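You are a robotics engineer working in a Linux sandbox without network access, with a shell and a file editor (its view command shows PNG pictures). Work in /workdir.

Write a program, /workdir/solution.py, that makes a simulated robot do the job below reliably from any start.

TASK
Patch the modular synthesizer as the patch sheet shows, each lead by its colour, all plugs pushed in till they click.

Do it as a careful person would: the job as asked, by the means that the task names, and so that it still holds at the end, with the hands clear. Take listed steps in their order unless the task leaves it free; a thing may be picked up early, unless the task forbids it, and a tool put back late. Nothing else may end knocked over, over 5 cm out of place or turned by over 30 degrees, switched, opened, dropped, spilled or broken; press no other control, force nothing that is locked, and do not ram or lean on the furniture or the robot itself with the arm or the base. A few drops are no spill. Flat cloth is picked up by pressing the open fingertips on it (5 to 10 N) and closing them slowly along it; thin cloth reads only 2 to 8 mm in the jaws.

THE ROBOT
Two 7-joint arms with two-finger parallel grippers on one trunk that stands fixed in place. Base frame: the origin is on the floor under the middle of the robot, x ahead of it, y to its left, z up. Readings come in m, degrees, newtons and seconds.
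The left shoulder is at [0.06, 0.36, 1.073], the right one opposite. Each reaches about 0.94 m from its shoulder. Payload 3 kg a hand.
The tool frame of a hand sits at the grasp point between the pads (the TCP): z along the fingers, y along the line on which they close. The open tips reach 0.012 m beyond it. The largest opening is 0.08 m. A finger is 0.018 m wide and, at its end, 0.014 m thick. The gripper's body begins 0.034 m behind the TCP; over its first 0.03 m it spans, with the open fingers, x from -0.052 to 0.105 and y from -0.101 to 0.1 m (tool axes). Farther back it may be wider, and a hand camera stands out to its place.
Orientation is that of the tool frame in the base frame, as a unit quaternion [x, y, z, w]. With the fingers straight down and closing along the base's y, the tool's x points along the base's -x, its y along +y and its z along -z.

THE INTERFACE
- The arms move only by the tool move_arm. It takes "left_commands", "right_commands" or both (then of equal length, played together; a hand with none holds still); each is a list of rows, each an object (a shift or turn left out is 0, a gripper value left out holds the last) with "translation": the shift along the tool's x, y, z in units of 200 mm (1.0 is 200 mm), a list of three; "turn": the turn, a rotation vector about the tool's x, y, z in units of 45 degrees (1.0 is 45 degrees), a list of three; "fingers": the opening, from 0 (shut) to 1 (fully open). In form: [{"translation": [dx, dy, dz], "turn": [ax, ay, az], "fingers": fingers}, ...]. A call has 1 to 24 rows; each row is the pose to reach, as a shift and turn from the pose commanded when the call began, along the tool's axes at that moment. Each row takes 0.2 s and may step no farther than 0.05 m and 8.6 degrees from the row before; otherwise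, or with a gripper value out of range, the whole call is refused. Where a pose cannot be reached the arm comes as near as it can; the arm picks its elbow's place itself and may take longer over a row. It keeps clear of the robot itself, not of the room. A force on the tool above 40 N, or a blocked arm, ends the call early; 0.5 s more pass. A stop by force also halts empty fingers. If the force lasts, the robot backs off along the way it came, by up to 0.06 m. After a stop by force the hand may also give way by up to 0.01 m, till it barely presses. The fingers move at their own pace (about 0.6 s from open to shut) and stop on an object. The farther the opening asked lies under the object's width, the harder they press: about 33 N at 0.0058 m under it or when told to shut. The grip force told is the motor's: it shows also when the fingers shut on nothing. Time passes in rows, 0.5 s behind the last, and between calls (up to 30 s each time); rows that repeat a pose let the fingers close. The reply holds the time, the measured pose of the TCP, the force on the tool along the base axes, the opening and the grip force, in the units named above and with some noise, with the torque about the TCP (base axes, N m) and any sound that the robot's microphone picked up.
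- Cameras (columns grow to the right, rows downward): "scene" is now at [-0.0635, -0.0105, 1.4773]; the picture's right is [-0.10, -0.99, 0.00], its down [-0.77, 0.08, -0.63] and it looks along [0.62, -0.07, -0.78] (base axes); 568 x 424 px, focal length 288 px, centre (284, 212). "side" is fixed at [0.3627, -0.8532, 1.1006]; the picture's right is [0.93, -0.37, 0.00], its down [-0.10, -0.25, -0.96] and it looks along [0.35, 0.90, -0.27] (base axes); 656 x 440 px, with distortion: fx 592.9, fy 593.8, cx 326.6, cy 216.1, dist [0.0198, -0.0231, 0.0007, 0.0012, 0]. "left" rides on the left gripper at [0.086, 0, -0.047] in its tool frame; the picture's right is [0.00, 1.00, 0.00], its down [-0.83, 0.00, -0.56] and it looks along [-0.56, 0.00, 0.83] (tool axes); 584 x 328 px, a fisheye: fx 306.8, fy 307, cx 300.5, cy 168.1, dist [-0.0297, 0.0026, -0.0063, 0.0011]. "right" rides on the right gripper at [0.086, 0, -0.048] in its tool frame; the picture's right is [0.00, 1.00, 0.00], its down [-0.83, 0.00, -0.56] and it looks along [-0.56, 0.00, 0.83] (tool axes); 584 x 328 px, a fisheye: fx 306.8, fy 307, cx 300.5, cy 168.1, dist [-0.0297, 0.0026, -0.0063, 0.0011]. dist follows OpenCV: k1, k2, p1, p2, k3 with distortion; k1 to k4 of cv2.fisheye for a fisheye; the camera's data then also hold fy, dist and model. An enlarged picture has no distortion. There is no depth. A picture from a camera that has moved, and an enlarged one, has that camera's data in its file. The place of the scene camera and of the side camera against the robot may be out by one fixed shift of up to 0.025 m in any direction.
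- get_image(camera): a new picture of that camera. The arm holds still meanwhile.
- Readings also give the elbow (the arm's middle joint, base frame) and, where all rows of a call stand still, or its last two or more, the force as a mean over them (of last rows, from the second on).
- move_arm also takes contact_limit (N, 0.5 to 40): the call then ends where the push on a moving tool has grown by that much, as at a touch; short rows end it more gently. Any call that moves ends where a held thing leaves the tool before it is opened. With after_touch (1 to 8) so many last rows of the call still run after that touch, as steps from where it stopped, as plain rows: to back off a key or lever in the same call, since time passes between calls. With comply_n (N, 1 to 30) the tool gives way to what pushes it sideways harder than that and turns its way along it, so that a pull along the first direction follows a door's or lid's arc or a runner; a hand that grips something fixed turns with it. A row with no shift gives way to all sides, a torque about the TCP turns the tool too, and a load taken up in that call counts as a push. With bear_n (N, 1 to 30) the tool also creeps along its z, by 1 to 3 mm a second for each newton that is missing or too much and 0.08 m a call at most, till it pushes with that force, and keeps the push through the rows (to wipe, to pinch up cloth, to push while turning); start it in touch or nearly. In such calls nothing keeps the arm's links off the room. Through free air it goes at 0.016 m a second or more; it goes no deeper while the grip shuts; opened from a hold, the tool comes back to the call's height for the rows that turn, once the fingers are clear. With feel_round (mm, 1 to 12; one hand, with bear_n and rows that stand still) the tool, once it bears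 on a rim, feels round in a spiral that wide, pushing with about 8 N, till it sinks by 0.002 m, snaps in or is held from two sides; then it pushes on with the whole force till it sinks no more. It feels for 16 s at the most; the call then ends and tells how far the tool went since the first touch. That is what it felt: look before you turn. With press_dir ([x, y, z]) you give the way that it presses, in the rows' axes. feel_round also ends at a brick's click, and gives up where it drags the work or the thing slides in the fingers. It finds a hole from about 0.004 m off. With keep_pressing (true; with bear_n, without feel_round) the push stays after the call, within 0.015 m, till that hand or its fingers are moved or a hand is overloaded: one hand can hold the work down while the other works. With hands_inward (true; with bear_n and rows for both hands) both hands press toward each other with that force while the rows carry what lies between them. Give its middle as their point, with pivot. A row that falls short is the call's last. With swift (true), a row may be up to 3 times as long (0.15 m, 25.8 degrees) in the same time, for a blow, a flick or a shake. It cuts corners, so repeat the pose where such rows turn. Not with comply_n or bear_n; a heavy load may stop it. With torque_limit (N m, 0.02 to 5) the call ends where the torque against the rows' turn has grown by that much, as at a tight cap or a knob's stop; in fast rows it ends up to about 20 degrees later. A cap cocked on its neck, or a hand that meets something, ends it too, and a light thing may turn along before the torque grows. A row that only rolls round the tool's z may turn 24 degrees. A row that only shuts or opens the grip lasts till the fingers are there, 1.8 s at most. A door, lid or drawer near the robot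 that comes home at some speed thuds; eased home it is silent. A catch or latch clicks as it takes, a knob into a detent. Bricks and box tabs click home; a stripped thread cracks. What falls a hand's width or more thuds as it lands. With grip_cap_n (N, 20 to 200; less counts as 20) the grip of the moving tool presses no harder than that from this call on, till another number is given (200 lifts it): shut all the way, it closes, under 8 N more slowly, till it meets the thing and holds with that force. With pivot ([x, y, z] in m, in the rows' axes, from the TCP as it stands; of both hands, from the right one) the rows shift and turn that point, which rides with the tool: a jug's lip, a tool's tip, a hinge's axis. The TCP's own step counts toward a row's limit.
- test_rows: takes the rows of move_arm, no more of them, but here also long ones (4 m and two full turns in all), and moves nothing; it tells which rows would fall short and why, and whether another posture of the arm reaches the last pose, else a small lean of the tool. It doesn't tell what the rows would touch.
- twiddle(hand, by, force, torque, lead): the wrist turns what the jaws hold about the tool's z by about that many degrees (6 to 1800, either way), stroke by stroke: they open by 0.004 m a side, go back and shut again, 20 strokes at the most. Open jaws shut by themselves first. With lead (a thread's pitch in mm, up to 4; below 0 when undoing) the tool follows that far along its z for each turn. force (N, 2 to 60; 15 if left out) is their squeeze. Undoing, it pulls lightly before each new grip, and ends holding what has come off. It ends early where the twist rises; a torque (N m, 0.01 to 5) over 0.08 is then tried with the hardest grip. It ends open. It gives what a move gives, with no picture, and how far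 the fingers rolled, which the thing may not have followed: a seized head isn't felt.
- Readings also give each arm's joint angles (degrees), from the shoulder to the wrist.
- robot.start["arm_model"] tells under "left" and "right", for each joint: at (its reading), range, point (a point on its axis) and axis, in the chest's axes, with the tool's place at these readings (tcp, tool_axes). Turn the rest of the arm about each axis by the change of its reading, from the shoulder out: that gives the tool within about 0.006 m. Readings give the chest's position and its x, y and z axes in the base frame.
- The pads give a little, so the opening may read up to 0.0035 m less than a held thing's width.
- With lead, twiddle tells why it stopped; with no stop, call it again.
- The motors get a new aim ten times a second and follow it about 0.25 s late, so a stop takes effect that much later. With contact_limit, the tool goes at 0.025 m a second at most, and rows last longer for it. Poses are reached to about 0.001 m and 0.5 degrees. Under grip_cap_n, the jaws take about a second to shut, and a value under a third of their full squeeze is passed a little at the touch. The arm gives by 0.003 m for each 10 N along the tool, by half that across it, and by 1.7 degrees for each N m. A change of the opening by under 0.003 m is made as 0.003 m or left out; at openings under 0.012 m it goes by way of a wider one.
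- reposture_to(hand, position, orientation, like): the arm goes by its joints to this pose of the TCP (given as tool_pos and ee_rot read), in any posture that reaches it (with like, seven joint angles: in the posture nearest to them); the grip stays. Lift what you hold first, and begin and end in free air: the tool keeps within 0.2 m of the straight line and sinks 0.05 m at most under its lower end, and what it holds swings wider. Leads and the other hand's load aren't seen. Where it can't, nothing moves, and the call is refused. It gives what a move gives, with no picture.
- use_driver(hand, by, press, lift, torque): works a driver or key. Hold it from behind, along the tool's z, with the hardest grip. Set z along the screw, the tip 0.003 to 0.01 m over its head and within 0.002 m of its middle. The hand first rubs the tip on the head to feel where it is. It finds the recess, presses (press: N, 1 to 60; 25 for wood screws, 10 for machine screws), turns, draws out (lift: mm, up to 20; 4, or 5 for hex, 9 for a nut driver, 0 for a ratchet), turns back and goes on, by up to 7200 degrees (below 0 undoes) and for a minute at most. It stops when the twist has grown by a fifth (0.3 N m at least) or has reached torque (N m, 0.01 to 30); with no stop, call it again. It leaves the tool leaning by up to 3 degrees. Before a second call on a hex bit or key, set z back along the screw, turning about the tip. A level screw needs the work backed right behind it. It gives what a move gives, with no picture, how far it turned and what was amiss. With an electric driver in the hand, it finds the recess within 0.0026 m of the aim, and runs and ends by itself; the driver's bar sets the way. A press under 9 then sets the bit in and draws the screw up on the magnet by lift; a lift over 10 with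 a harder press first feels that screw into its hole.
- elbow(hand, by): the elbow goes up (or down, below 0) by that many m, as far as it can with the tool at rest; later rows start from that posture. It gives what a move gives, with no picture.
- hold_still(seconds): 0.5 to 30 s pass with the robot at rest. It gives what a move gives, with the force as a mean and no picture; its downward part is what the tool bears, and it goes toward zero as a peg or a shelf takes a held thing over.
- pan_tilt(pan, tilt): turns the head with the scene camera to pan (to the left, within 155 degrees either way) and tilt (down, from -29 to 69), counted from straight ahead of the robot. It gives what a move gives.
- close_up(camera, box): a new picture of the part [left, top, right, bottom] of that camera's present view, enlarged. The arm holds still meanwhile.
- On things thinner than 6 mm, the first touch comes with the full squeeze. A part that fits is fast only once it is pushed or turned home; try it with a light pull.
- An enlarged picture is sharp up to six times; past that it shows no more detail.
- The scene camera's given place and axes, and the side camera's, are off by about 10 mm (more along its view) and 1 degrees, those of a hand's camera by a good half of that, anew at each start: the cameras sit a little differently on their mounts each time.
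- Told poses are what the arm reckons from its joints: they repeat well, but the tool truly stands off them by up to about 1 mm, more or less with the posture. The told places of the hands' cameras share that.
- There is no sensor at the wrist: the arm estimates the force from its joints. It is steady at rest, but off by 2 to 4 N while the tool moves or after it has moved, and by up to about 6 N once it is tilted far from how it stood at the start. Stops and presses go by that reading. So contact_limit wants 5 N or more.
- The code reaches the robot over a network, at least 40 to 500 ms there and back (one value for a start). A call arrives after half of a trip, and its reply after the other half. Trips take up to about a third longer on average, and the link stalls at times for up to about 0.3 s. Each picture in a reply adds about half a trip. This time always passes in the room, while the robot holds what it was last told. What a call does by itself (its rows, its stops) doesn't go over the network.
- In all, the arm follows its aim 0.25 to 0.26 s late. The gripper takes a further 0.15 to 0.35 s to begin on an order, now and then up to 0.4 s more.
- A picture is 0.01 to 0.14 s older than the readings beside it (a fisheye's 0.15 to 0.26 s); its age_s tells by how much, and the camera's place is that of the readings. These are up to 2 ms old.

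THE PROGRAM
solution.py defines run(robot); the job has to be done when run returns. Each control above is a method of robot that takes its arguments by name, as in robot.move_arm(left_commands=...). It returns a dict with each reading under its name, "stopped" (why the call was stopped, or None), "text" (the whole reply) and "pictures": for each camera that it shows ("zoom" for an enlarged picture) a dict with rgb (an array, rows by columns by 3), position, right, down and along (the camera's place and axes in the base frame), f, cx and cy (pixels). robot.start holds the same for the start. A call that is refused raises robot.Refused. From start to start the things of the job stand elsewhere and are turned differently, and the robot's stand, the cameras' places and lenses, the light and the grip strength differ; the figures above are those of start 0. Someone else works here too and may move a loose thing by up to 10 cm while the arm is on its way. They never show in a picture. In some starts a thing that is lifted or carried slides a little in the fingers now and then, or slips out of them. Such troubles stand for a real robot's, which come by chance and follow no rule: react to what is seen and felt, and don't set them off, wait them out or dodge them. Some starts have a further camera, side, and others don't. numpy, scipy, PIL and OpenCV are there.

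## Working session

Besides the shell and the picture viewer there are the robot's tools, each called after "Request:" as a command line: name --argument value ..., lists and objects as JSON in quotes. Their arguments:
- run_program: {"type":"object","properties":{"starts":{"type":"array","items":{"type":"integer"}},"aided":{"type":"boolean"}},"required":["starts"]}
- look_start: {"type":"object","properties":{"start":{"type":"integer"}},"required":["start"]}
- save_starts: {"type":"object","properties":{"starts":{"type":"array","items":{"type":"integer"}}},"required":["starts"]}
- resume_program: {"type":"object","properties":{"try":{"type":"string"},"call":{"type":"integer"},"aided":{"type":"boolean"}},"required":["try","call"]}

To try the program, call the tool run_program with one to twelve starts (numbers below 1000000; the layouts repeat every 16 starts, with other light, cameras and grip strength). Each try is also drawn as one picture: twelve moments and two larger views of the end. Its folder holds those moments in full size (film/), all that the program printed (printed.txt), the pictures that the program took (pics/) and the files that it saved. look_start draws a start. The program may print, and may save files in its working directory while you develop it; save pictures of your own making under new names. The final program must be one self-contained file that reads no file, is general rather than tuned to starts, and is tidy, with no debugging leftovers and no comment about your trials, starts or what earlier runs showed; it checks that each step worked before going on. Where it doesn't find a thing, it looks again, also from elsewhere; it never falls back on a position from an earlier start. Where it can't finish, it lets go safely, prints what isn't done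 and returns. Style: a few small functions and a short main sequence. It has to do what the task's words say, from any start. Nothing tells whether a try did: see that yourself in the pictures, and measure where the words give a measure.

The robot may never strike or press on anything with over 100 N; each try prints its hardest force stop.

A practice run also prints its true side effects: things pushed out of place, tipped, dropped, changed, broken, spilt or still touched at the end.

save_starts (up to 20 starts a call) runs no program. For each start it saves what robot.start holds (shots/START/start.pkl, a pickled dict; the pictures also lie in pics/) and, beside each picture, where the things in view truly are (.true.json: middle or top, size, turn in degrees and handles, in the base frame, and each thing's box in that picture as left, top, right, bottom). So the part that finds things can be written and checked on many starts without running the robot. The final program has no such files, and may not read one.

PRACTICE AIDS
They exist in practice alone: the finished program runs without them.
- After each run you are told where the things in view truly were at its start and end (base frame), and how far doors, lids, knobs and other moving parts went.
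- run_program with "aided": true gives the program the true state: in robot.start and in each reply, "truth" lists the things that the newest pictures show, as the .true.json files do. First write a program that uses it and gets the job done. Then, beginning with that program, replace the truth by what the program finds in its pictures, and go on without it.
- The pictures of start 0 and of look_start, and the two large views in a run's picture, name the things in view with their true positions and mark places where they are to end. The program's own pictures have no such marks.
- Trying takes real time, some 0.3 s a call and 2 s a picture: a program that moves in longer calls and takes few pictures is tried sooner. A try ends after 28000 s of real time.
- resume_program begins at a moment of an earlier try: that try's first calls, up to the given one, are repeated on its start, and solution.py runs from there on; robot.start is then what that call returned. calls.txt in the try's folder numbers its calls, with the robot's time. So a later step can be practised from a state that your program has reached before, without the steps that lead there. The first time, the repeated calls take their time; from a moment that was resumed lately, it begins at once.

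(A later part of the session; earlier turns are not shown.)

```bash
cd /workdir && cat -n p/c_job.py | sed -n 1,340p
```

```text
     1	
     2	
     3	# ---------------------------------------------------------------- the bench
     4	
     5	def box_points(low, high, spacing=0.012):
     6	    axes = [np.linspace(a, b, int(np.ceil((b - a) / spacing)) + 1) for a, b in zip(low, high)]
     7	    return np.stack(np.meshgrid(*axes), -1).reshape(-1, 3)
     8	
     9	
    10	# Points that fill the hand, in the tool frame: fingers, palm, wrist, a box on its back, camera.
    11	FINGERS = box_points([-0.009, -0.025, -0.035], [0.009, 0.025, 0.012])
    12	HAND = np.vstack([box_points([-0.016, -0.1, -0.05], [0.016, 0.1, -0.036]),
    13	                  box_points([-0.028, -0.103, -0.1], [0.028, 0.103, -0.055]),
    14	                  box_points([-0.05, -0.05, -0.25], [0.05, 0.05, -0.11], 0.03),
    15	                  box_points([-0.052, -0.016, -0.064], [-0.034, 0.016, -0.034]),
    16	                  box_points([0.076, -0.014, -0.074], [0.108, 0.014, -0.04])])
    17	
    18	
    19	class Bench:
    20	    """What is known of the synthesizer, the sheet and the plugs that are in."""
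    21	
    22	    def __init__(self, robot):
    23	        readings = dict(robot.start)
    24	        self.hands = [Arm(robot, name, readings) for name in ('left', 'right')]
    25	        self.panel = self.sheet = self.patch = None
    26	        self.plugged = {}  # for each jack with a plug, how far that stands above its seat
    27	        self.litter = np.zeros((0, 3))
    28	
    29	    @property
    30	    def level(self):
    31	        return self.panel.origin[2] + CASE[0, 2]
    32	
    33	    @property
    34	    def free_jacks(self):
    35	        return [name for name in JACKS if name not in self.plugged]
    36	
    37	    @property
    38	    def ahead(self):
    39	        """The place along the panel that lies straight ahead of the robot."""
    40	        return self.panel.local([0.62, 0, 0])[0]
    41	
    42	    def open_ends(self, colour):
    43	        return [name for name in self.patch[colour] if self.plugged.get(name, np.inf) >= SEATED]
    44	
    45	    def other(self, hand):
    46	        return self.hands[hand is self.hands[0]]
    47	
    48	    def nearer(self, x):
    49	        """The hand on whose side a place along the panel lies."""
    50	        return self.hands[int(x > self.ahead)]
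    51	
    52	    def facing(self, yaw=0, tilt=0):
    53	        """Tool angles, with the yaw counted from square to the panel."""
    54	        return np.array([self.panel.heading + 90 + yaw, tilt, 0])
    55	
    56	    def obstacles(self):
    57	        """Boxes (pose, low corner, high corner): case, knobs, sheet and seated plugs."""
    58	        boxes = [(self.panel, *CASE), (self.panel, [-0.01, 0.03, 0], [0.39, 0.05, 0.016]),
    59	                 (self.sheet, [-0.005, 0, -0.03], [*(SHEET_SIZE + 0.005), 0.005])]
    60	        return boxes + [(self.panel, JACKS[name] - [0.007, 0.007, 0], JACKS[name] + [0.007, 0.007, 0.045])
    61	                        for name in self.plugged]
    62	
    63	    def clearance(self, points):
    64	        """The least distance of the points from the obstacles (below 0 inside one)."""
    65	        gaps = []
    66	        for pose, low, high in self.obstacles():
    67	            local = pose.local(points)
    68	            beyond = np.maximum(low - local, local - high)
    69	            gaps.append((np.linalg.norm(np.maximum(beyond, 0), axis=1) + np.minimum(beyond.max(1), 0)).min())
    70	        return min(gaps)
    71	
    72	    def without_obstacles(self, view, image, first=0):
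    73	        """The image blacked out where the obstacles show."""
    74	        image = image.copy()
    75	        for pose, low, high in self.obstacles()[first:]:
    76	            pixels = view.project(pose(box_points(low, high, 0.05)))
    77	            cv2.fillConvexPoly(image, cv2.convexHull(np.int32(np.clip(pixels, -3000, 3000))), 0)
    78	        return image
    79	
    80	    def loose_plugs(self, view, colour):
    81	        """Scores and rough poses of the plugs of a colour that lie on the bench, best first."""
    82	        return spot_plugs(view, self.without_obstacles(view, tint(view.rgb, colour)),
    83	                          self.panel.nudged([0, 0, CASE[0, 2] + PLUG_RADIUS]), [-0.5, -0.3], [0.88, 0.22])
    84	
    85	    def clutter(self, view, colours=COLOURS, plug=None):
    86	        """Points on top of the leads that lie on the bench, but for one plug."""
    87	        tints = self.without_obstacles(view, np.max([tint(view.rgb, colour) for colour in colours], 0))
    88	        if plug:
    89	            half = PLUG_RADIUS + 0.014 * np.linalg.norm(view.pose.origin - plug.origin)
    90	            own = view.project(plug(box_points([-0.04, -half, -0.006], [0.004, half, 0.006])))
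    91	            cv2.fillConvexPoly(tints, cv2.convexHull(np.int32(own)), 0)
    92	        plane, low, step = self.panel.nudged([0, 0, CASE[0, 2] + 0.004]), np.array([-0.5, -0.3]), 0.0015
    93	        mask = np.uint8(view.flatten(plane, low, [0.88, 0.22], step, tints) > 0.5)
    94	        thick = cv2.morphologyEx(mask, cv2.MORPH_OPEN, np.ones((5, 5)))
    95	        rows, columns = np.nonzero(mask)
    96	        return plane(np.c_[low + step * np.c_[columns, rows], 0.007 * thick[rows, columns]])
    97	
    98	    def free_spot(self, places):
    99	        """Of some places along the panel, the earliest with little lying in front of it."""
   100	        points = self.panel.local(self.litter)
   101	        weights = np.where(points[:, 2] > CASE[0, 2] + 0.008, 4, 1)
   102	        costs = [weights @ np.exp(-np.sum(((points[:, :2] - [x, -0.155]) / [0.032, 0.04]) ** 2, 1))
   103	                 + 250 * max(0, abs(x - self.ahead) - 0.2) + 2 * rank for rank, x in enumerate(places)]
   104	        return places[np.argmin(costs)]
   105	
   106	
   107	def locate_panel(bench):
   108	    """Looks from more and more places until the synthesizer shows; gives its rough pose."""
   109	    for ahead, aside in ((0.55, 0.2), (0.48, 0.3), (0.6, 0.16)):
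   110	        found = []
   111	        for hand in bench.hands:
   112	            hand.move([ahead, aside * hand.side, 1.06], [0, 10, 0], opening=0, pause=1)
   113	            hand.gains = hand.gains * white_balance(hand.look())
   114	            found.append(find_panel(hand.look()))
   115	        score, panel = max(found, key=lambda item: item[0])
   116	        if score > 0.6:
   117	            return panel
   118	    raise Trouble('the synthesizer was not found')
   119	
   120	
   121	def calibration_pictures(bench, farther):
   122	    """Enlarged pictures of the jacks from several sides, and one view of the sheet, by each hand."""
   123	    pictures, sheet_views = [], []
   124	    for index, hand in enumerate(bench.hands):
   125	        bench.other(hand).park()
   126	        hand.mount, x = np.zeros(6), np.clip(bench.ahead - 0.11 * hand.side, 0.05, 0.33)
   127	        hand.move(bench.panel([(x + 0.19) / 2, -0.15 - farther, 0.2 + farther]), bench.facing(0, 35), pause=1)
   128	        sheet_views.append(hand.look())
   129	        middle = bench.panel([x, -0.018, 0])
   130	        for yaw, tilt, distance in ((0, 28, 0.16), (-35, 5, 0.2), (20, 0, 0.17), (70, 25, 0.17)):
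   131	            if any(hand.aim(middle, bench.facing(yaw * side, tilt), distance + farther) for side in (hand.side, -hand.side)):
   132	                pictures.append((index, hand.zoom(middle, 125)))
   133	    return pictures, sheet_views
   134	
   135	
   136	def survey(bench):
   137	    """Finds the synthesizer, calibrates both hand cameras on its jacks and reads the sheet."""
   138	    for farther in (0, 0.02, 0.04):
   139	        bench.panel = locate_panel(bench)
   140	        pictures, sheet_views = calibration_pictures(bench, farther)
   141	        mounts, bench.panel, counts, errors = calibrate(pictures, bench.panel)
   142	        log('calibration', mounts.ravel(), bench.panel.origin, bench.panel.heading, counts, np.percentile(np.abs(errors), [50, 90, 100]))
   143	        if len(counts) < 6 or sorted(counts)[1] < 3 or np.percentile(np.abs(errors), 85) > 0.6 + 10 * farther:
   144	            continue
   145	        for hand, mount in zip(bench.hands, mounts):
   146	            hand.mount = mount
   147	        for view, mount in zip(sheet_views, mounts):
   148	            bench.sheet, bench.patch = read_sheet(view.mounted(mount), bench.panel)
   149	            if bench.patch:
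   150	                return
   151	    raise Trouble('the jacks or the patch sheet did not show well enough')
   152	
   153	
   154	def apart(panel, other):
   155	    ends = [[0, 0, 0], [0.38, 0, 0]]
   156	    return np.linalg.norm((panel(ends) - other(ends))[:, :2], axis=1).max()
   157	
   158	
   159	def track_panel(bench):
   160	    """Measures the synthesizer's pose anew, as it may have been moved."""
   161	    rough, pictures = locate_panel(bench), []
   162	    if apart(rough, bench.panel) > 0.012:
   163	        bench.panel = Pose([*rough.origin[:2], bench.panel.origin[2]], rough.axes)
   164	    for index, hand in enumerate(bench.hands):
   165	        bench.other(hand).park()
   166	        middle = bench.panel([0.19 - 0.13 * hand.side, -0.018, 0])
   167	        if hand.aim(middle, bench.facing(0, 10), 0.24):
   168	            pictures.append((index, hand.zoom(middle, 120)))
   169	    _, panel, counts, errors = calibrate(pictures, bench.panel, bench.free_jacks, leeway=0.002)
   170	    log('note tracked', round(apart(panel, bench.panel), 4), counts, np.abs(errors).max().round(2))
   171	    if sum(counts) > 2 and np.percentile(np.abs(errors), 90) < 1.5 and apart(panel, bench.panel) > 0.003:
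   172	        bench.panel = panel
   173	
   174	
   175	# ---------------------------------------------------------------- a plug in the fingers
   176	
   177	def in_fingers(shoulder, lean):
   178	    """A plug's pose in the tool frame, its pin leaning from the fingers toward the camera."""
   179	    return Pose([shoulder[0], 0, shoulder[2]], Rotation.from_euler('y', lean - 90, degrees=True).as_matrix())
   180	
   181	
   182	def lean_of(held):
   183	    return np.degrees(np.arctan2(held.axes[0, 0], held.axes[2, 0]))
   184	
   185	
   186	# The grip for plugging in: the lean lets the cable out past the palm.
   187	PLUGGING_GRIP = in_fingers([0.0096, 0, 0.0193], 25)
   188	
   189	
   190	def upright(bench, held, tip, yaw=0):
   191	    """The tool pose that holds the plug upright with its tip at a place (panel frame)."""
   192	    angles = bench.facing(yaw, lean_of(held))
   193	    return bench.panel(tip) - frame(angles) @ held([PIN, 0, 0]), angles
   194	
   195	
   196	def check_hold(hand):
   197	    if not 0.008 < hand.width < 0.0128:
   198	        raise Trouble('the plug is not in the fingers')
   199	
   200	
   201	def carry(hand, stops, step=0.03, **options):
   202	    if not hand.follow(stops, step=step, pause=2, **options):
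   203	        raise Trouble('the plug did not get there')
   204	    check_hold(hand)
   205	
   206	
   207	def clear_of_fingers(points, eye):
   208	    """Which points (tool frame) the fingers do not hide from an eye."""
   209	    rays = points + np.linspace(0, 0.3, 12)[:, None, None] * (eye - points)
   210	    return ~np.any((np.abs(rays[..., 0]) < 0.01) & (np.abs(rays[..., 1]) < 0.021) & (rays[..., 2] < 0.013), 0)
   211	
   212	
   213	def fit_held(views, colour, held, width, pin_shows=True):
   214	    """One view only follows a slide along the plug; two give the whole pose."""
   215	    across = unit(np.cross(held.axes[:, 0], [0, 1, 0]))
   216	    leeway = 1 if len(views) == 1 else 6
   217	
   218	    def expected(plug):
   219	        shift = plug.origin - held.origin
   220	        thickness = np.ptp(plug(PLUG_PARTS[0][:24])[:, 1])
   221	        return np.r_[shift / 0.004, shift @ across / 0.0005 / leeway, plug([-0.014, 0, 0])[1] / 0.001, plug.axes[1, 0] / 0.03,
   222	                     (lean_of(plug) - lean_of(held)) / 1.5 / leeway, (thickness - 0.0007 - width) / 0.0003]
   223	
   224	    def shows(points, eye):
   225	        return clear_of_fingers(points, eye) & (pin_shows | (np.linalg.norm(held.local(points)[:, 1:], axis=1) > 0.003))
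   226	
   227	    rolls = (0, -0.45, 0.45) if len(views) > 1 else (0,)
   228	    fits = [fit_plug(views, colour, held.nudged([0, 0, 0], [roll, 0, 0]), expected, shows) for roll in rolls]
   229	    return max(fits, key=lambda fit: fit[1])
   230	
   231	
   232	def measure_held(hand, colour, held, helper=None, pin_shows=True):
   233	    """The held plug's pose in the tool frame, as this hand's camera and the helper's show it."""
   234	    tool, views = hand.tool, []
   235	    for looker, half in ((hand, 50), (helper, 40))[:2 if helper else 1]:
   236	        view = looker.zoom(tool(held([0.002, 0, 0])), half)
   237	        views.append(View(view.rgb, Pose(tool.local(view.pose.origin), tool.axes.T @ view.pose.axes), view.data))
   238	    if not helper:  # the camera's told place in the tool frame varies with the posture
   239	        held = Pose(held.origin + np.clip(views[0].pose.origin - hand.lens, -0.0015, 0.0015), held.axes)
   240	    hand.lens = views[0].pose.origin
   241	    plug, quality = fit_held(views, colour, held, hand.width, pin_shows)
   242	    dump('held', views, colour, held, hand.width, plug)
   243	    show('held', views, plug, quality, plug.origin * 1000, lean_of(plug), plug([PIN, 0, 0]) * 1000, hand.width, plug.out * 1000)
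   244	    return plug
   245	
   246	
   247	# ---------------------------------------------------------------- picking up
   248	
   249	def strain(hand, position, angles):
   250	    """A cost that grows as the arm nears its full stretch."""
   251	    stretch = hand.stretch(position, angles)
   252	    return 60 * max(0, stretch - 0.6) + 40 * (stretch > 0.695)
   253	
   254	
   255	def jack_strain(bench, hand, name):
   256	    return strain(hand, *upright(bench, PLUGGING_GRIP, JACKS[name] + [0, 0.03, 0]))
   257	
   258	
   259	def grasps(bench, hand, plug, clutter):
   260	    """Costs and poses (position, angles) in which the hand can take a lying plug."""
   261	    pitch = np.degrees(np.arcsin(plug.axes[2, 0]))
   262	    yaw = (plug.heading * hand.side - 180 + 215) % 360 - 215
   263	    clutter = clutter[np.linalg.norm(clutter - plug.origin, axis=1) < 0.05]
   264	    found = []
   265	    for (tilt, tilt_cost), roll, skew, along in product(((-15, 0), (-28, 1), (-2, 1.5), (-40, 3), (10, 4)), (0, -9, 9, -17, 17),
   266	                                                        (0, -12, 12, -24, 24), (0.0125, 0.017, 0.008)):
   267	        angles = np.array([(yaw + skew) * hand.side, tilt - np.clip(pitch, -15, 15), roll])
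   268	        axes, middle = frame(angles), plug([-along, 0, 0])
   269	        position = middle - axes @ [0, 0, 0.0065]
   270	        position[2] = max(bench.level + 0.001, middle[2] - PLUG_RADIUS) - (FINGERS * [1, 0.85, 1] @ axes.T)[:, 2].min()
   271	        if hand.stretch(position, angles) > 0.705:
   272	            continue
   273	        under = Pose(position, axes).local(clutter)
   274	        under = under[(np.abs(under[:, 0]) < 0.0105) & (np.abs(under[:, 1]) < 0.026)]
   275	        lift = max(0, 0.0125 - np.sort(np.r_[under[:, 2], [1] * 4])[3])
   276	        position = position - lift * axes[:, 2]
   277	        body, shallow = Pose(position, axes)(HAND), max(0, (middle - position) @ axes[:, 2] - 0.009)
   278	        room = min(bench.clearance(body), body[:, 2].min() - bench.level,
   279	                   bench.clearance(Pose(position + 0.008 * UP, axes)(FINGERS)) + 0.003)
   280	        cost = (tilt_cost + (roll / 7) ** 2 + (skew / 10) ** 2 + abs(along - 0.0125) * 400 + max(0, 0.012 - room) * 400
   281	                + max(0, yaw + skew - 105) / 6 + max(0, -40 - yaw - skew) / 20 + min(strain(hand, position, angles), 8)
   282	                + lift * 500 + shallow * 1000 + 20 * (shallow > 0.004))
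   283	        if room > 0.003:
   284	            found.append((cost, position, angles))
   285	    return sorted(found, key=lambda item: item[0])
   286	
   287	
   288	def choose_grasp(bench, hands, view, plugs, name):
   289	    """The cheapest way (hand, plug, position, angles) to take one of the plugs for a jack."""
   290	    options = []
   291	    for rank, plug in enumerate(plugs):
   292	        clutter = bench.clutter(view, plug=plug)
   293	        options += [(cost + 0.5 * rank + jack_strain(bench, hand, name), hand, plug, position, angles)
   294	                    for hand in hands for cost, position, angles in grasps(bench, hand, plug, clutter)[:10]]
   295	    for cost, hand, plug, position, angles in sorted(options, key=lambda item: item[0]):
   296	        bench.other(hand).park()
   297	        if hand.reaches([(position + 0.12 * UP, angles), (position, angles)]):
   298	            log('grasp', round(cost, 1), hand.name, position, angles.round())
   299	            return hand, plug, position, angles
   300	    raise OutOfReach('there is no way to take the plug')
   301	
   302	
   303	def search(bench, colour, near):
   304	    """Looks from above, first near a place along the panel; yields views and the loose plugs in them."""
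   305	    side = bench.nearer(near).side
   306	    for x, y in ((near, -0.16), (bench.ahead - 0.33 * side, -0.1), (bench.ahead + 0.33 * side, -0.1), (bench.ahead, -0.2)):
   307	        hand = bench.nearer(x)
   308	        bench.other(hand).park()
   309	        hand.transit(bench.panel([x, y, 0.22]), bench.facing(0, 3))
   310	        hand.move(hand.position, opening=0, pause=1)
   311	        view = hand.look()
   312	        score, seen = find_panel(view)
   313	        if score > 0.6 and apart(seen, bench.panel) > 0.018:
   314	            track_panel(bench)
   315	        dump('search', [view], colour, bench.panel, bench.sheet, dict(bench.plugged))
   316	        plugs = bench.loose_plugs(view, colour)
   317	        log('search', colour, [(round(float(s), 2), bench.panel.local(p.origin).round(3).tolist(), round(p.heading)) for s, p in plugs[:4]])
   318	        if plugs and plugs[0][0] > 0.72:
   319	            bench.litter = bench.clutter(view, set(COLOURS) - {colour})
   320	            yield view, [plug for score, plug in plugs[:2] if score > max(0.72, plugs[0][0] - 0.15)]
   321	
   322	
   323	def measure_lying(views, colour, guess):
   324	    """A lying plug's pose and the quality of the fit; its squarish barrel may lie on a corner."""
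   325	    def expected(plug):
   326	        return [(plug([-0.012, 0, 0])[2] - guess([-0.012, 0, 0])[2]) / 0.006, plug.axes[2, 0] / 0.15, plug.axes[2, 1]]
   327	
   328	    fits = [fit_plug(views, colour, guess.nudged([0, 0, 0], [roll, 0, 0]), expected) for roll in (0, 0.6)]
   329	    return max(fits, key=lambda fit: fit[1])
   330	
   331	
   332	def look_closely(bench, hand, colour, plug, position, angles):
   333	    """The plug's pose from two views on the way down to it, and the last view."""
   334	    views = []
   335	    for height, aside in ((0.13, 0.04), (0.07, 0)):
   336	        above = position + height * UP + aside * frame(angles)[:, 1] * np.sign(frame(angles)[:, 1] @ (hand.shoulder - position))
   337	        if not hand.move(above, angles, opening=0.02, pause=2):
   338	            raise OutOfReach('the way to the plug is blocked')
   339	        views.append(hand.zoom(plug([-0.01, 0, 0]), 75))
   340	        if len(views) == 1:
```

```bash
cd /workdir && cat -n p/c_job.py | sed -n 341,680p
```

```text
   341	            plug = next((seen for _, seen in bench.loose_plugs(views[0], colour)
   342	                         if np.linalg.norm(seen.origin - plug.origin) < 0.03), plug)
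   343	        plug, quality = measure_lying(views, colour, plug)
   344	        show('pick', views[-1:], plug, quality, bench.panel.local(plug.origin), plug.heading, plug.axes[2])
   345	    dump('pick', views, colour, bench.panel, bench.sheet, dict(bench.plugged), plug)
   346	    if quality < 0.35:
   347	        raise OutOfReach('the plug is not where it was seen')
   348	    return plug, views[1]
   349	
   350	
   351	def take(bench, hand, plug, position, angles):
   352	    """Takes a plug by its barrel, pin toward the camera; gives its pose in the tool frame."""
   353	    hand.follow([(position + 0.07 * UP, angles), (position + 0.014 * UP, angles)], step=0.03, pause=1)
   354	    if not hand.move(position, step=0.004, contact_limit=8):
   355	        hand.move(hand.position + 0.0015 * UP)
   356	    log('short by', hand.tool.origin[2] - position[2])
   357	    if hand.tool.origin[2] - position[2] > 0.0065:
   358	        raise Trouble('the fingers landed on something')
   359	    hand.grip(0)
   360	    check_hold(hand)
   361	    pin = hand.tool.axes.T @ plug.axes[:, 0]
   362	    return in_fingers(hand.tool.local(plug.origin), np.degrees(np.arctan2(pin[0], pin[2])))
   363	
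   364	
   365	def pick_up(bench, colour, name, near):
   366	    """Finds and takes a loose plug of the colour for a jack; gives the hand and the plug's pose in it."""
   367	    for view, plugs in search(bench, colour, near):
   368	        hand = None
   369	        try:
   370	            hand, plug, position, angles = choose_grasp(bench, bench.hands, view, plugs, name)
   371	            plug, view = look_closely(bench, hand, colour, plug, position, angles)
   372	            return hand, take(bench, *choose_grasp(bench, [hand], view, [plug], name))
   373	        except OutOfReach as trouble:
   374	            log('note', trouble)
   375	            if hand:
   376	                hand.park()
   377	    raise OutOfReach(f'no loose {colour} plug can be taken')
   378	
   379	
   380	# ---------------------------------------------------------------- regripping
   381	
   382	def regrip(bench, hand, colour, held, station):
   383	    """Lets the other hand hold the pin while this one takes the barrel along its fingers."""
   384	    helper, rise = bench.other(hand), 15
   385	    angles = bench.facing(90 * hand.side, lean_of(held) - 90 - rise)
   386	    carry(hand, [(station - frame(angles) @ held.origin, angles)])
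   387	    peek(bench, 'station')
   388	    sideways = bench.facing(90 * hand.side, 90)
   389	    inward = frame(sideways)[:, 2]
   390	    vantage = station - 0.12 * inward + bench.panel.axes @ [0, -0.1, 0.035]
   391	    waiting = np.r_[vantage[:2], max(vantage[2], bench.level + 0.25)]
   392	    helper.reposture(waiting, sideways, SIDEWAYS_JOINTS)
   393	    if not helper.move(vantage, opening=0.022, pause=1):
   394	        raise Trouble('the other hand did not get there')
   395	    held = measure_held(hand, colour, held, helper)
   396	    helper.move(station - 0.06 * inward, pause=1)
   397	    plug = Pose(hand.tool(held.origin), hand.tool.axes @ held.axes)
   398	    helper.move(plug([0.009, 0, 0]) - 0.007 * inward, step=0.02)
   399	    if not 0.001 < helper.grip(0) < 0.005:
   400	        raise Trouble('the other hand missed the pin')
   401	    hand.grip(0.022)
   402	    angles = hand.angles + [0, lean_of(PLUGGING_GRIP) - lean_of(held), 0]
   403	    hand.move(plug.origin - frame(angles) @ PLUGGING_GRIP.origin, angles, pivot=np.array([0, 0, 0.006]), pause=1)
   404	    hand.grip(0)
   405	    peek(bench, 'regrip')
   406	    check_hold(hand)
   407	    helper.grip(0.022)
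   408	    helper.follow([(station - 0.06 * inward, None), (vantage, None)], pause=2)
   409	    plug = Pose(hand.tool.local(plug.origin), hand.tool.axes.T @ plug.axes)
   410	    held = measure_held(hand, colour, plug, helper)
   411	    helper.park()
   412	    carry(hand, [(hand.position - 0.02 * frame(hand.angles)[:, 2], bench.facing(60 * hand.side, -10))], 0.02)
   413	    return held
   414	
   415	
   416	def bring_first(bench, hand, colour, held, jack):
   417	    """Brings a lead's first plug over its jack, the other laid in front; gives the grip and the side it lies on."""
   418	    offsets = np.outer([0.06, 0.075, 0.045, 0.09, 0.105], [1, -1]).ravel()
   419	    spot = bench.free_spot(jack[0] + offsets * np.sign(bench.ahead - jack[0]))
   420	    side = np.sign(spot - jack[0])
   421	    log('spot', spot - jack[0])
   422	    carry(hand, [(hand.position + 0.15 * UP, None),
   423	                 (bench.panel([bench.panel.local(hand.position)[0], -0.17, 0.28]), bench.facing(75 * hand.side, -25))])
   424	    held = regrip(bench, hand, colour, held, bench.panel([np.clip(jack[0], bench.ahead - 0.1, bench.ahead + 0.1), -0.19, 0.28]))
   425	    spot += 0.35 * (spot - jack[0])
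   426	    tips = [[spot, -0.25, 0.27], [spot, -0.25, 0.19], jack + [0.02 * side, -0.06, 0.1], jack + [0, 0, 0.04]]
   427	    carry(hand, [upright(bench, held, tip, yaw * side) for tip, yaw in zip(tips, (0, 0, -25, -25))], 0.02)
   428	    return held, -25 * side
   429	
   430	
   431	def bring_second(bench, hand, colour, held, jack, anchor):
   432	    """Brings a lead's second plug over its jack, the slack laid behind."""
   433	    aside = np.clip(0.3 * (bench.ahead - anchor[0]) * hand.side - 0.015, 0.03, 0.07) * hand.side
   434	    carry(hand, [(hand.position + 0.1 * UP, None)])
   435	    held = regrip(bench, hand, colour, held, bench.panel([anchor[0] + aside, -0.15, 0.12]))
   436	    tips = [[0, -0.05, 0.12], [0, 0.05, 0.12], [0, 0.045, 0.05], [0, 0, 0.04]]
   437	    carry(hand, [upright(bench, held, jack + tip) for tip in tips], 0.02)
   438	    return held, 0
   439	
   440	
   441	# ---------------------------------------------------------------- plugging in
   442	
   443	def sight_jack(bench, hand, name):
   444	    """The jack's place (panel frame) as this hand's camera sees it and its neighbours from close by."""
   445	    view = hand.zoom(bench.panel(JACKS[name]), 110)
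   446	    spotted = spot_jacks(view, bench.panel, 0.004, bench.free_jacks)
   447	    shift = least_squares(lambda x: np.r_[jack_errors(view, bench.panel.nudged(x), spotted).ravel(), x / [0.01, 0.01, 0.003]],
   448	                          np.zeros(3), x_scale=0.001, loss='cauchy', f_scale=0.2).x
   449	    log('jack', name, name in spotted, len(spotted), shift * 1000)
   450	    return JACKS[name] + shift
   451	
   452	
   453	def sweep(bench, hand, held, jack, yaw, way):
   454	    """Draws the pin across the jack to push a cable off it."""
   455	    def stop(distance, height):
   456	        for share in (1, 0.8, 0.6, 0.4):
   457	            position, angles = upright(bench, held, jack + [*np.multiply(way, distance * share), height], yaw)
   458	            if bench.clearance(Pose(position, frame(angles))(FINGERS * [1, 0.8, 1])) > 0:
   459	                break
   460	        return position, angles
   461	
   462	    carry(hand, [stop(-0.018, 0.05), stop(-0.018, 0.012)], 0.02)
   463	    carry(hand, [stop(-0.018, 0.001), stop(0.006, 0.001), stop(0.009, -0.0005), stop(0.018, -0.0005),
   464	                 stop(0.012, 0.006), stop(0, 0.006)], 0.004)
   465	    peek(bench, 'swept', True)
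   466	
   467	
   468	def find_hole(bench, hand, colour, held, jack, yaw):
   469	    """Pokes round the jack till the pin sinks; gives the grip and the tool's place for the tip at the hole's mouth."""
   470	    bias = np.median(hand.misses, 0) if hand.misses else np.zeros(3)
   471	    for across, back in ((0, 0), (0, -1.5), (0, 1.5), (0, -3), (1.3, -0.7), (-1.3, -0.7), (1.3, 0.9), (-1.3, 0.9), (0, 3)):
   472	        held = measure_held(hand, colour, held)
   473	        turned = Pose.level(jack, yaw)
   474	        mouth, angles = upright(bench, held, turned(bias + np.array([across, back, 0]) / 1000), yaw)
   475	        hand.move(mouth + 0.003 * UP, angles, step=0.02, pause=1)
   476	        for push, least in ((0.005, 0.0012), (0.009, 0.0042)):
   477	            hand.move(mouth - push * UP, step=0.003, pressing=True)
   478	            tip = turned.local(bench.panel.local(hand.tool(held([PIN, 0, 0]))))
   479	            log('poke', across, back, tip * 1000, hand.force)
   480	            if -tip[2] < least:
   481	                break
   482	        else:
   483	            hand.misses.append(tip * [1, 1, 0])
   484	            return held, np.r_[hand.tool.origin[:2], mouth[2]]
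   485	        hand.move(mouth + 0.012 * UP, pause=1)
   486	        check_hold(hand)
   487	    return held, None
   488	
   489	
   490	def push_home(bench, hand, colour, held, jack, mouth):
   491	    """Pushes till the plug clicks and shows seated; between pushes it may align itself in the hole."""
   492	    slant = -0.15 * unit((mouth - hand.shoulder) * [1, 1, 0]) - UP  # the arm gives up and outward
   493	    hand.clicked = False
   494	    for beyond in (0.012, 0.014, 0.017):
   495	        hand.follow([(mouth - 0.01 * UP, None), (mouth - 0.01 * UP + beyond * slant, None)], step=0.003, pressing=True)
   496	        log('push', hand.clicked, bench.panel.axes.T @ (hand.tool.origin - mouth) * 1000, hand.force)
   497	        hand.move(hand.tool.origin - 0.0005 * UP, pressing=True, pause=1)
   498	        shoulder = hand.tool(measure_held(hand, colour, held, pin_shows=False).origin)
   499	        gap = (bench.panel.local(shoulder) - jack)[2]
   500	        log('gap', round(gap * 1000, 1), hand.force)
   501	        if hand.clicked and gap < 0.0012:
   502	            return True
   503	        hand.grip(0.016)
   504	        hand.move(hand.position + np.clip(shoulder - hand.tool(held.origin), 0, 0.008)[2] * UP)
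   505	        hand.grip(0)
   506	        check_hold(hand)
   507	        mouth = np.r_[hand.tool.origin[:2], mouth[2]]
   508	    return False
   509	
   510	
   511	def release(bench, hand):
   512	    hand.grip(0.018)
   513	    hand.withdraw([(hand.position - 0.04 * frame(hand.angles)[:, 2], None),
   514	                   (hand.position + bench.panel.axes @ [0, -0.04, 0.11], None)])
   515	
   516	
   517	def insert(bench, hand, colour, held, name, yaw):
   518	    """Seats the plug that hovers over the jack; where a cable lies in the way, sweeps it off."""
   519	    aside = np.sign(yaw) or hand.side
   520	    for way, turn in ((None, yaw), ((0, 1), 1.5 * yaw), ((aside, 0), -30 * aside), ((0, -1), 30 * aside)):
   521	        if not hand.move(*upright(bench, held, JACKS[name] + [0, 0, 0.04], turn), step=0.02, pause=2):
   522	            continue
   523	        jack = sight_jack(bench, hand, name)
   524	        if way:
   525	            log('note sweep', way, turn)
   526	            held = measure_held(hand, colour, held)
   527	            sweep(bench, hand, held, jack, turn, way)
   528	        held, mouth = find_hole(bench, hand, colour, held, jack, turn)
   529	        if mouth is not None and push_home(bench, hand, colour, held, jack, mouth):
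   530	            bench.plugged[name] = 0
   531	            return release(bench, hand)
   532	        carry(hand, [(hand.position + 0.03 * UP, None)], 0.005)
   533	        if mouth is None and way:
   534	            break
   535	    raise Trouble('the plug did not go in')
   536	
   537	
   538	# ---------------------------------------------------------------- checking and recovering
   539	
   540	def review(bench, colours):
   541	    """Looks at these leads' jacks from up to three sides and notes which are empty and how high the plugs stand."""
   542	    wanted = {name: colour for colour in colours for name in bench.patch[colour]}
   543	    heights = {}
   544	    for yaw, name in product((0, 35, -35), sorted(wanted, key=lambda name: JACKS[name][0])):
   545	        if not SEATED <= heights.get(name, SEATED) < np.inf:
   546	            continue
   547	        hand, point = bench.nearer(JACKS[name][0]), bench.panel(JACKS[name] + [0.02, 0, 0.008])
   548	        bench.other(hand).park()
   549	        if hand.position[2] < bench.level + 0.15 or np.linalg.norm(hand.position - point) > 0.25:
   550	            hand.move(point + bench.panel.axes @ [0, -0.1, 0.18], bench.facing(0, 20), opening=0)
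   551	        if hand.aim(point, bench.facing(yaw, 20), 0.23):
   552	            view = hand.zoom(point, 80)
   553	            found = {other: standing_height(view, bench.panel(JACKS[other]), wanted[other])
   554	                     for other in wanted if view.sees(bench.panel(JACKS[other]), 40)}
   555	            found.update(dict.fromkeys(spot_jacks(view, bench.panel, 0.002, wanted), np.inf))
   556	            dump('inspect', [view], bench.panel, dict(wanted)); _save('inspect', view.rgb)
   557	            log('inspect', _count[0], name, yaw, {k: v and round(v * 1000, 1) for k, v in found.items()})
   558	            heights.update({other: min(height, heights.get(other, np.inf))
   559	                            for other, height in found.items() if height is not None})
   560	    bench.plugged = {name: height for name, height in {**bench.plugged, **heights}.items() if height < np.inf}
   561	    log('note unseen', set(wanted) - set(heights)) if set(wanted) - set(heights) else None
   562	
   563	
   564	def unplug(bench, colour, name):
   565	    """Pulls out the plug that stands in a jack; gives the hand and the plug's pose in it."""
   566	    hand = bench.nearer(JACKS[name][0])
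   567	    position, angles = upright(bench, PLUGGING_GRIP, JACKS[name] + [0, 0, bench.plugged[name] - PIN])
   568	    bench.other(hand).park()
   569	    hand.move(position + bench.panel.axes @ [0, -0.04, 0.13], angles, opening=0.021)
   570	    if not hand.follow([(position - 0.04 * frame(angles)[:, 2], None), (position, None)], step=0.02, contact_limit=9):
   571	        raise Trouble('the fingers landed on something')
   572	    hand.grip(0)
   573	    check_hold(hand)
   574	    del bench.plugged[name]
   575	    carry(hand, [(hand.position + 0.035 * UP, None)], 0.003)
   576	    return hand, measure_held(hand, colour, PLUGGING_GRIP)
   577	
   578	
   579	def let_go(bench, near):
   580	    """Lays down what a hand holds in front of the synthesizer and takes both hands away."""
   581	    holders = sorted((hand for hand in bench.hands if 0.001 < hand.width < 0.016), key=lambda hand: hand.width)[-1:]
   582	    for hand in sorted(bench.hands, key=lambda hand: hand in holders):
   583	        if hand in holders and hand.position[2] > bench.level + 0.03:
   584	            spot = bench.panel([bench.free_spot(near + np.array([0, 0.03, -0.03, 0.06, -0.06])), -0.16, CASE[0, 2] + 0.03])
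   585	            hand.follow([(hand.position + 0.04 * UP, None), (spot + 0.15 * UP, bench.facing(0, -15)), (spot, None)],
   586	                        step=0.02, contact_limit=12)
   587	            hand.grip(0.06)
   588	        if np.linalg.norm(hand.position - hand.home) > 0.01:
   589	            hand.grip(max(hand.width, 0.021))
   590	            back = hand.position - 0.06 * frame(hand.angles)[:, 2]
   591	            if abs(hand.angles[1]) > 50:
   592	                hand.withdraw([(back, None)])
   593	            else:
   594	                hand.withdraw([(back, None), (np.r_[back[:2], max(back[2], 1.0)], None), (hand.home, [0, 0, 0])])
   595	            hand.park()
   596	
   597	
   598	def plug_in(bench, colour, afresh):
   599	    """Plugs in one more end of a lead; `afresh` pulls out the end that is in, to lay the other anew."""
   600	    for name in bench.open_ends(colour):
   601	        if name in bench.plugged:
   602	            log('===== high', colour, name, bench.plugged[name])
   603	            hand, held = unplug(bench, colour, name)
   604	            return insert(bench, hand, colour, held, name, 0)
   605	    first, second = sorted(bench.patch[colour], key=lambda name: (name not in bench.plugged, -abs(JACKS[name][0] - 0.17)))
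   606	    anchored = first in bench.plugged and not afresh
   607	    name = second if anchored else first
   608	    log('=====', colour, name, int(afresh), bench.hands[0].robot.hold_still(seconds=0.5)['time']); keep(bench)
   609	    if first in bench.plugged and afresh:
   610	        hand, held = unplug(bench, colour, first)
   611	    else:
   612	        hand, held = pick_up(bench, colour, name, JACKS[first][0] if anchored else 0.19 + 0.22 * np.sign(JACKS[first][0] - 0.2))
   613	    if jack_strain(bench, hand, name) > 20:
   614	        carry(hand, [(hand.position + 0.1 * UP, None)])
   615	        raise Trouble('the lead has to go over to the other hand')
   616	    if anchored:
   617	        held, yaw = bring_second(bench, hand, colour, held, JACKS[name], JACKS[first])
   618	    else:
   619	        held, yaw = bring_first(bench, hand, colour, held, JACKS[name])
   620	    insert(bench, hand, colour, held, name, yaw)
   621	
   622	
   623	def patch_lead(bench, colour, faults):
   624	    """Plugs in both ends of a lead; after a trouble, lets go, looks at what is in and tries again."""
   625	    troubles, afresh = 0, False
   626	    while troubles < 5 and bench.open_ends(colour):
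   627	        try:
   628	            plug_in(bench, colour, afresh)
   629	            afresh = False
   630	        except faults as trouble:
   631	            log('TROUBLE', trouble)
   632	            peek(bench, 'trouble', True)
   633	            troubles, afresh = troubles + 1, isinstance(trouble, OutOfReach)
   634	            anchors = [JACKS[name][0] for name in bench.patch[colour] if name in bench.plugged]
   635	            let_go(bench, np.clip(bench.ahead, anchors[0] - 0.04, anchors[0] + 0.04) if anchors else bench.ahead)
   636	            with suppress(*faults):
   637	                track_panel(bench)
   638	                review(bench, [colour])
   639	
   640	
   641	def patch_all(bench, faults):
   642	    """Back row first and short leads before long ones, so that no lead covers a jack still needed."""
   643	    def rank(colour):
   644	        first, second = (JACKS[name] for name in bench.patch[colour])
   645	        return -first[1] - second[1], abs(first[0] - second[0])
   646	
   647	    order = sorted(bench.patch, key=rank)[:LIMIT]
   648	    for _ in range(3):
   649	        for colour in order:
   650	            patch_lead(bench, colour, faults)
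   651	        snapshot(bench)
   652	        log('===== review all 0 0')
   653	        review(bench, order)
   654	        if not any(map(bench.open_ends, order)):
   655	            break
   656	
   657	
   658	def run(robot):
   659	    bench, faults = start(robot), (Trouble, robot.Refused)
   660	    try:
   661	        if not RESUME: survey(bench)
   662	        patch_all(bench, faults)
   663	    except faults as trouble:
   664	        print('Stopped:', trouble)
   665	        with suppress(*faults):
   666	            let_go(bench, bench.ahead if bench.panel else 0)
   667	    for hand in bench.hands:
   668	        hand.grip(0.08)
   669	        hand.park()
   670	    snapshot(bench)
   671	    left = [f'{colour} to {name}' for colour in bench.patch or {} for name in bench.open_ends(colour)]
   672	    print('Not done: ' + (', '.join(left) or 'the whole patch') if left or not bench.patch else 'All plugs are in.')
```

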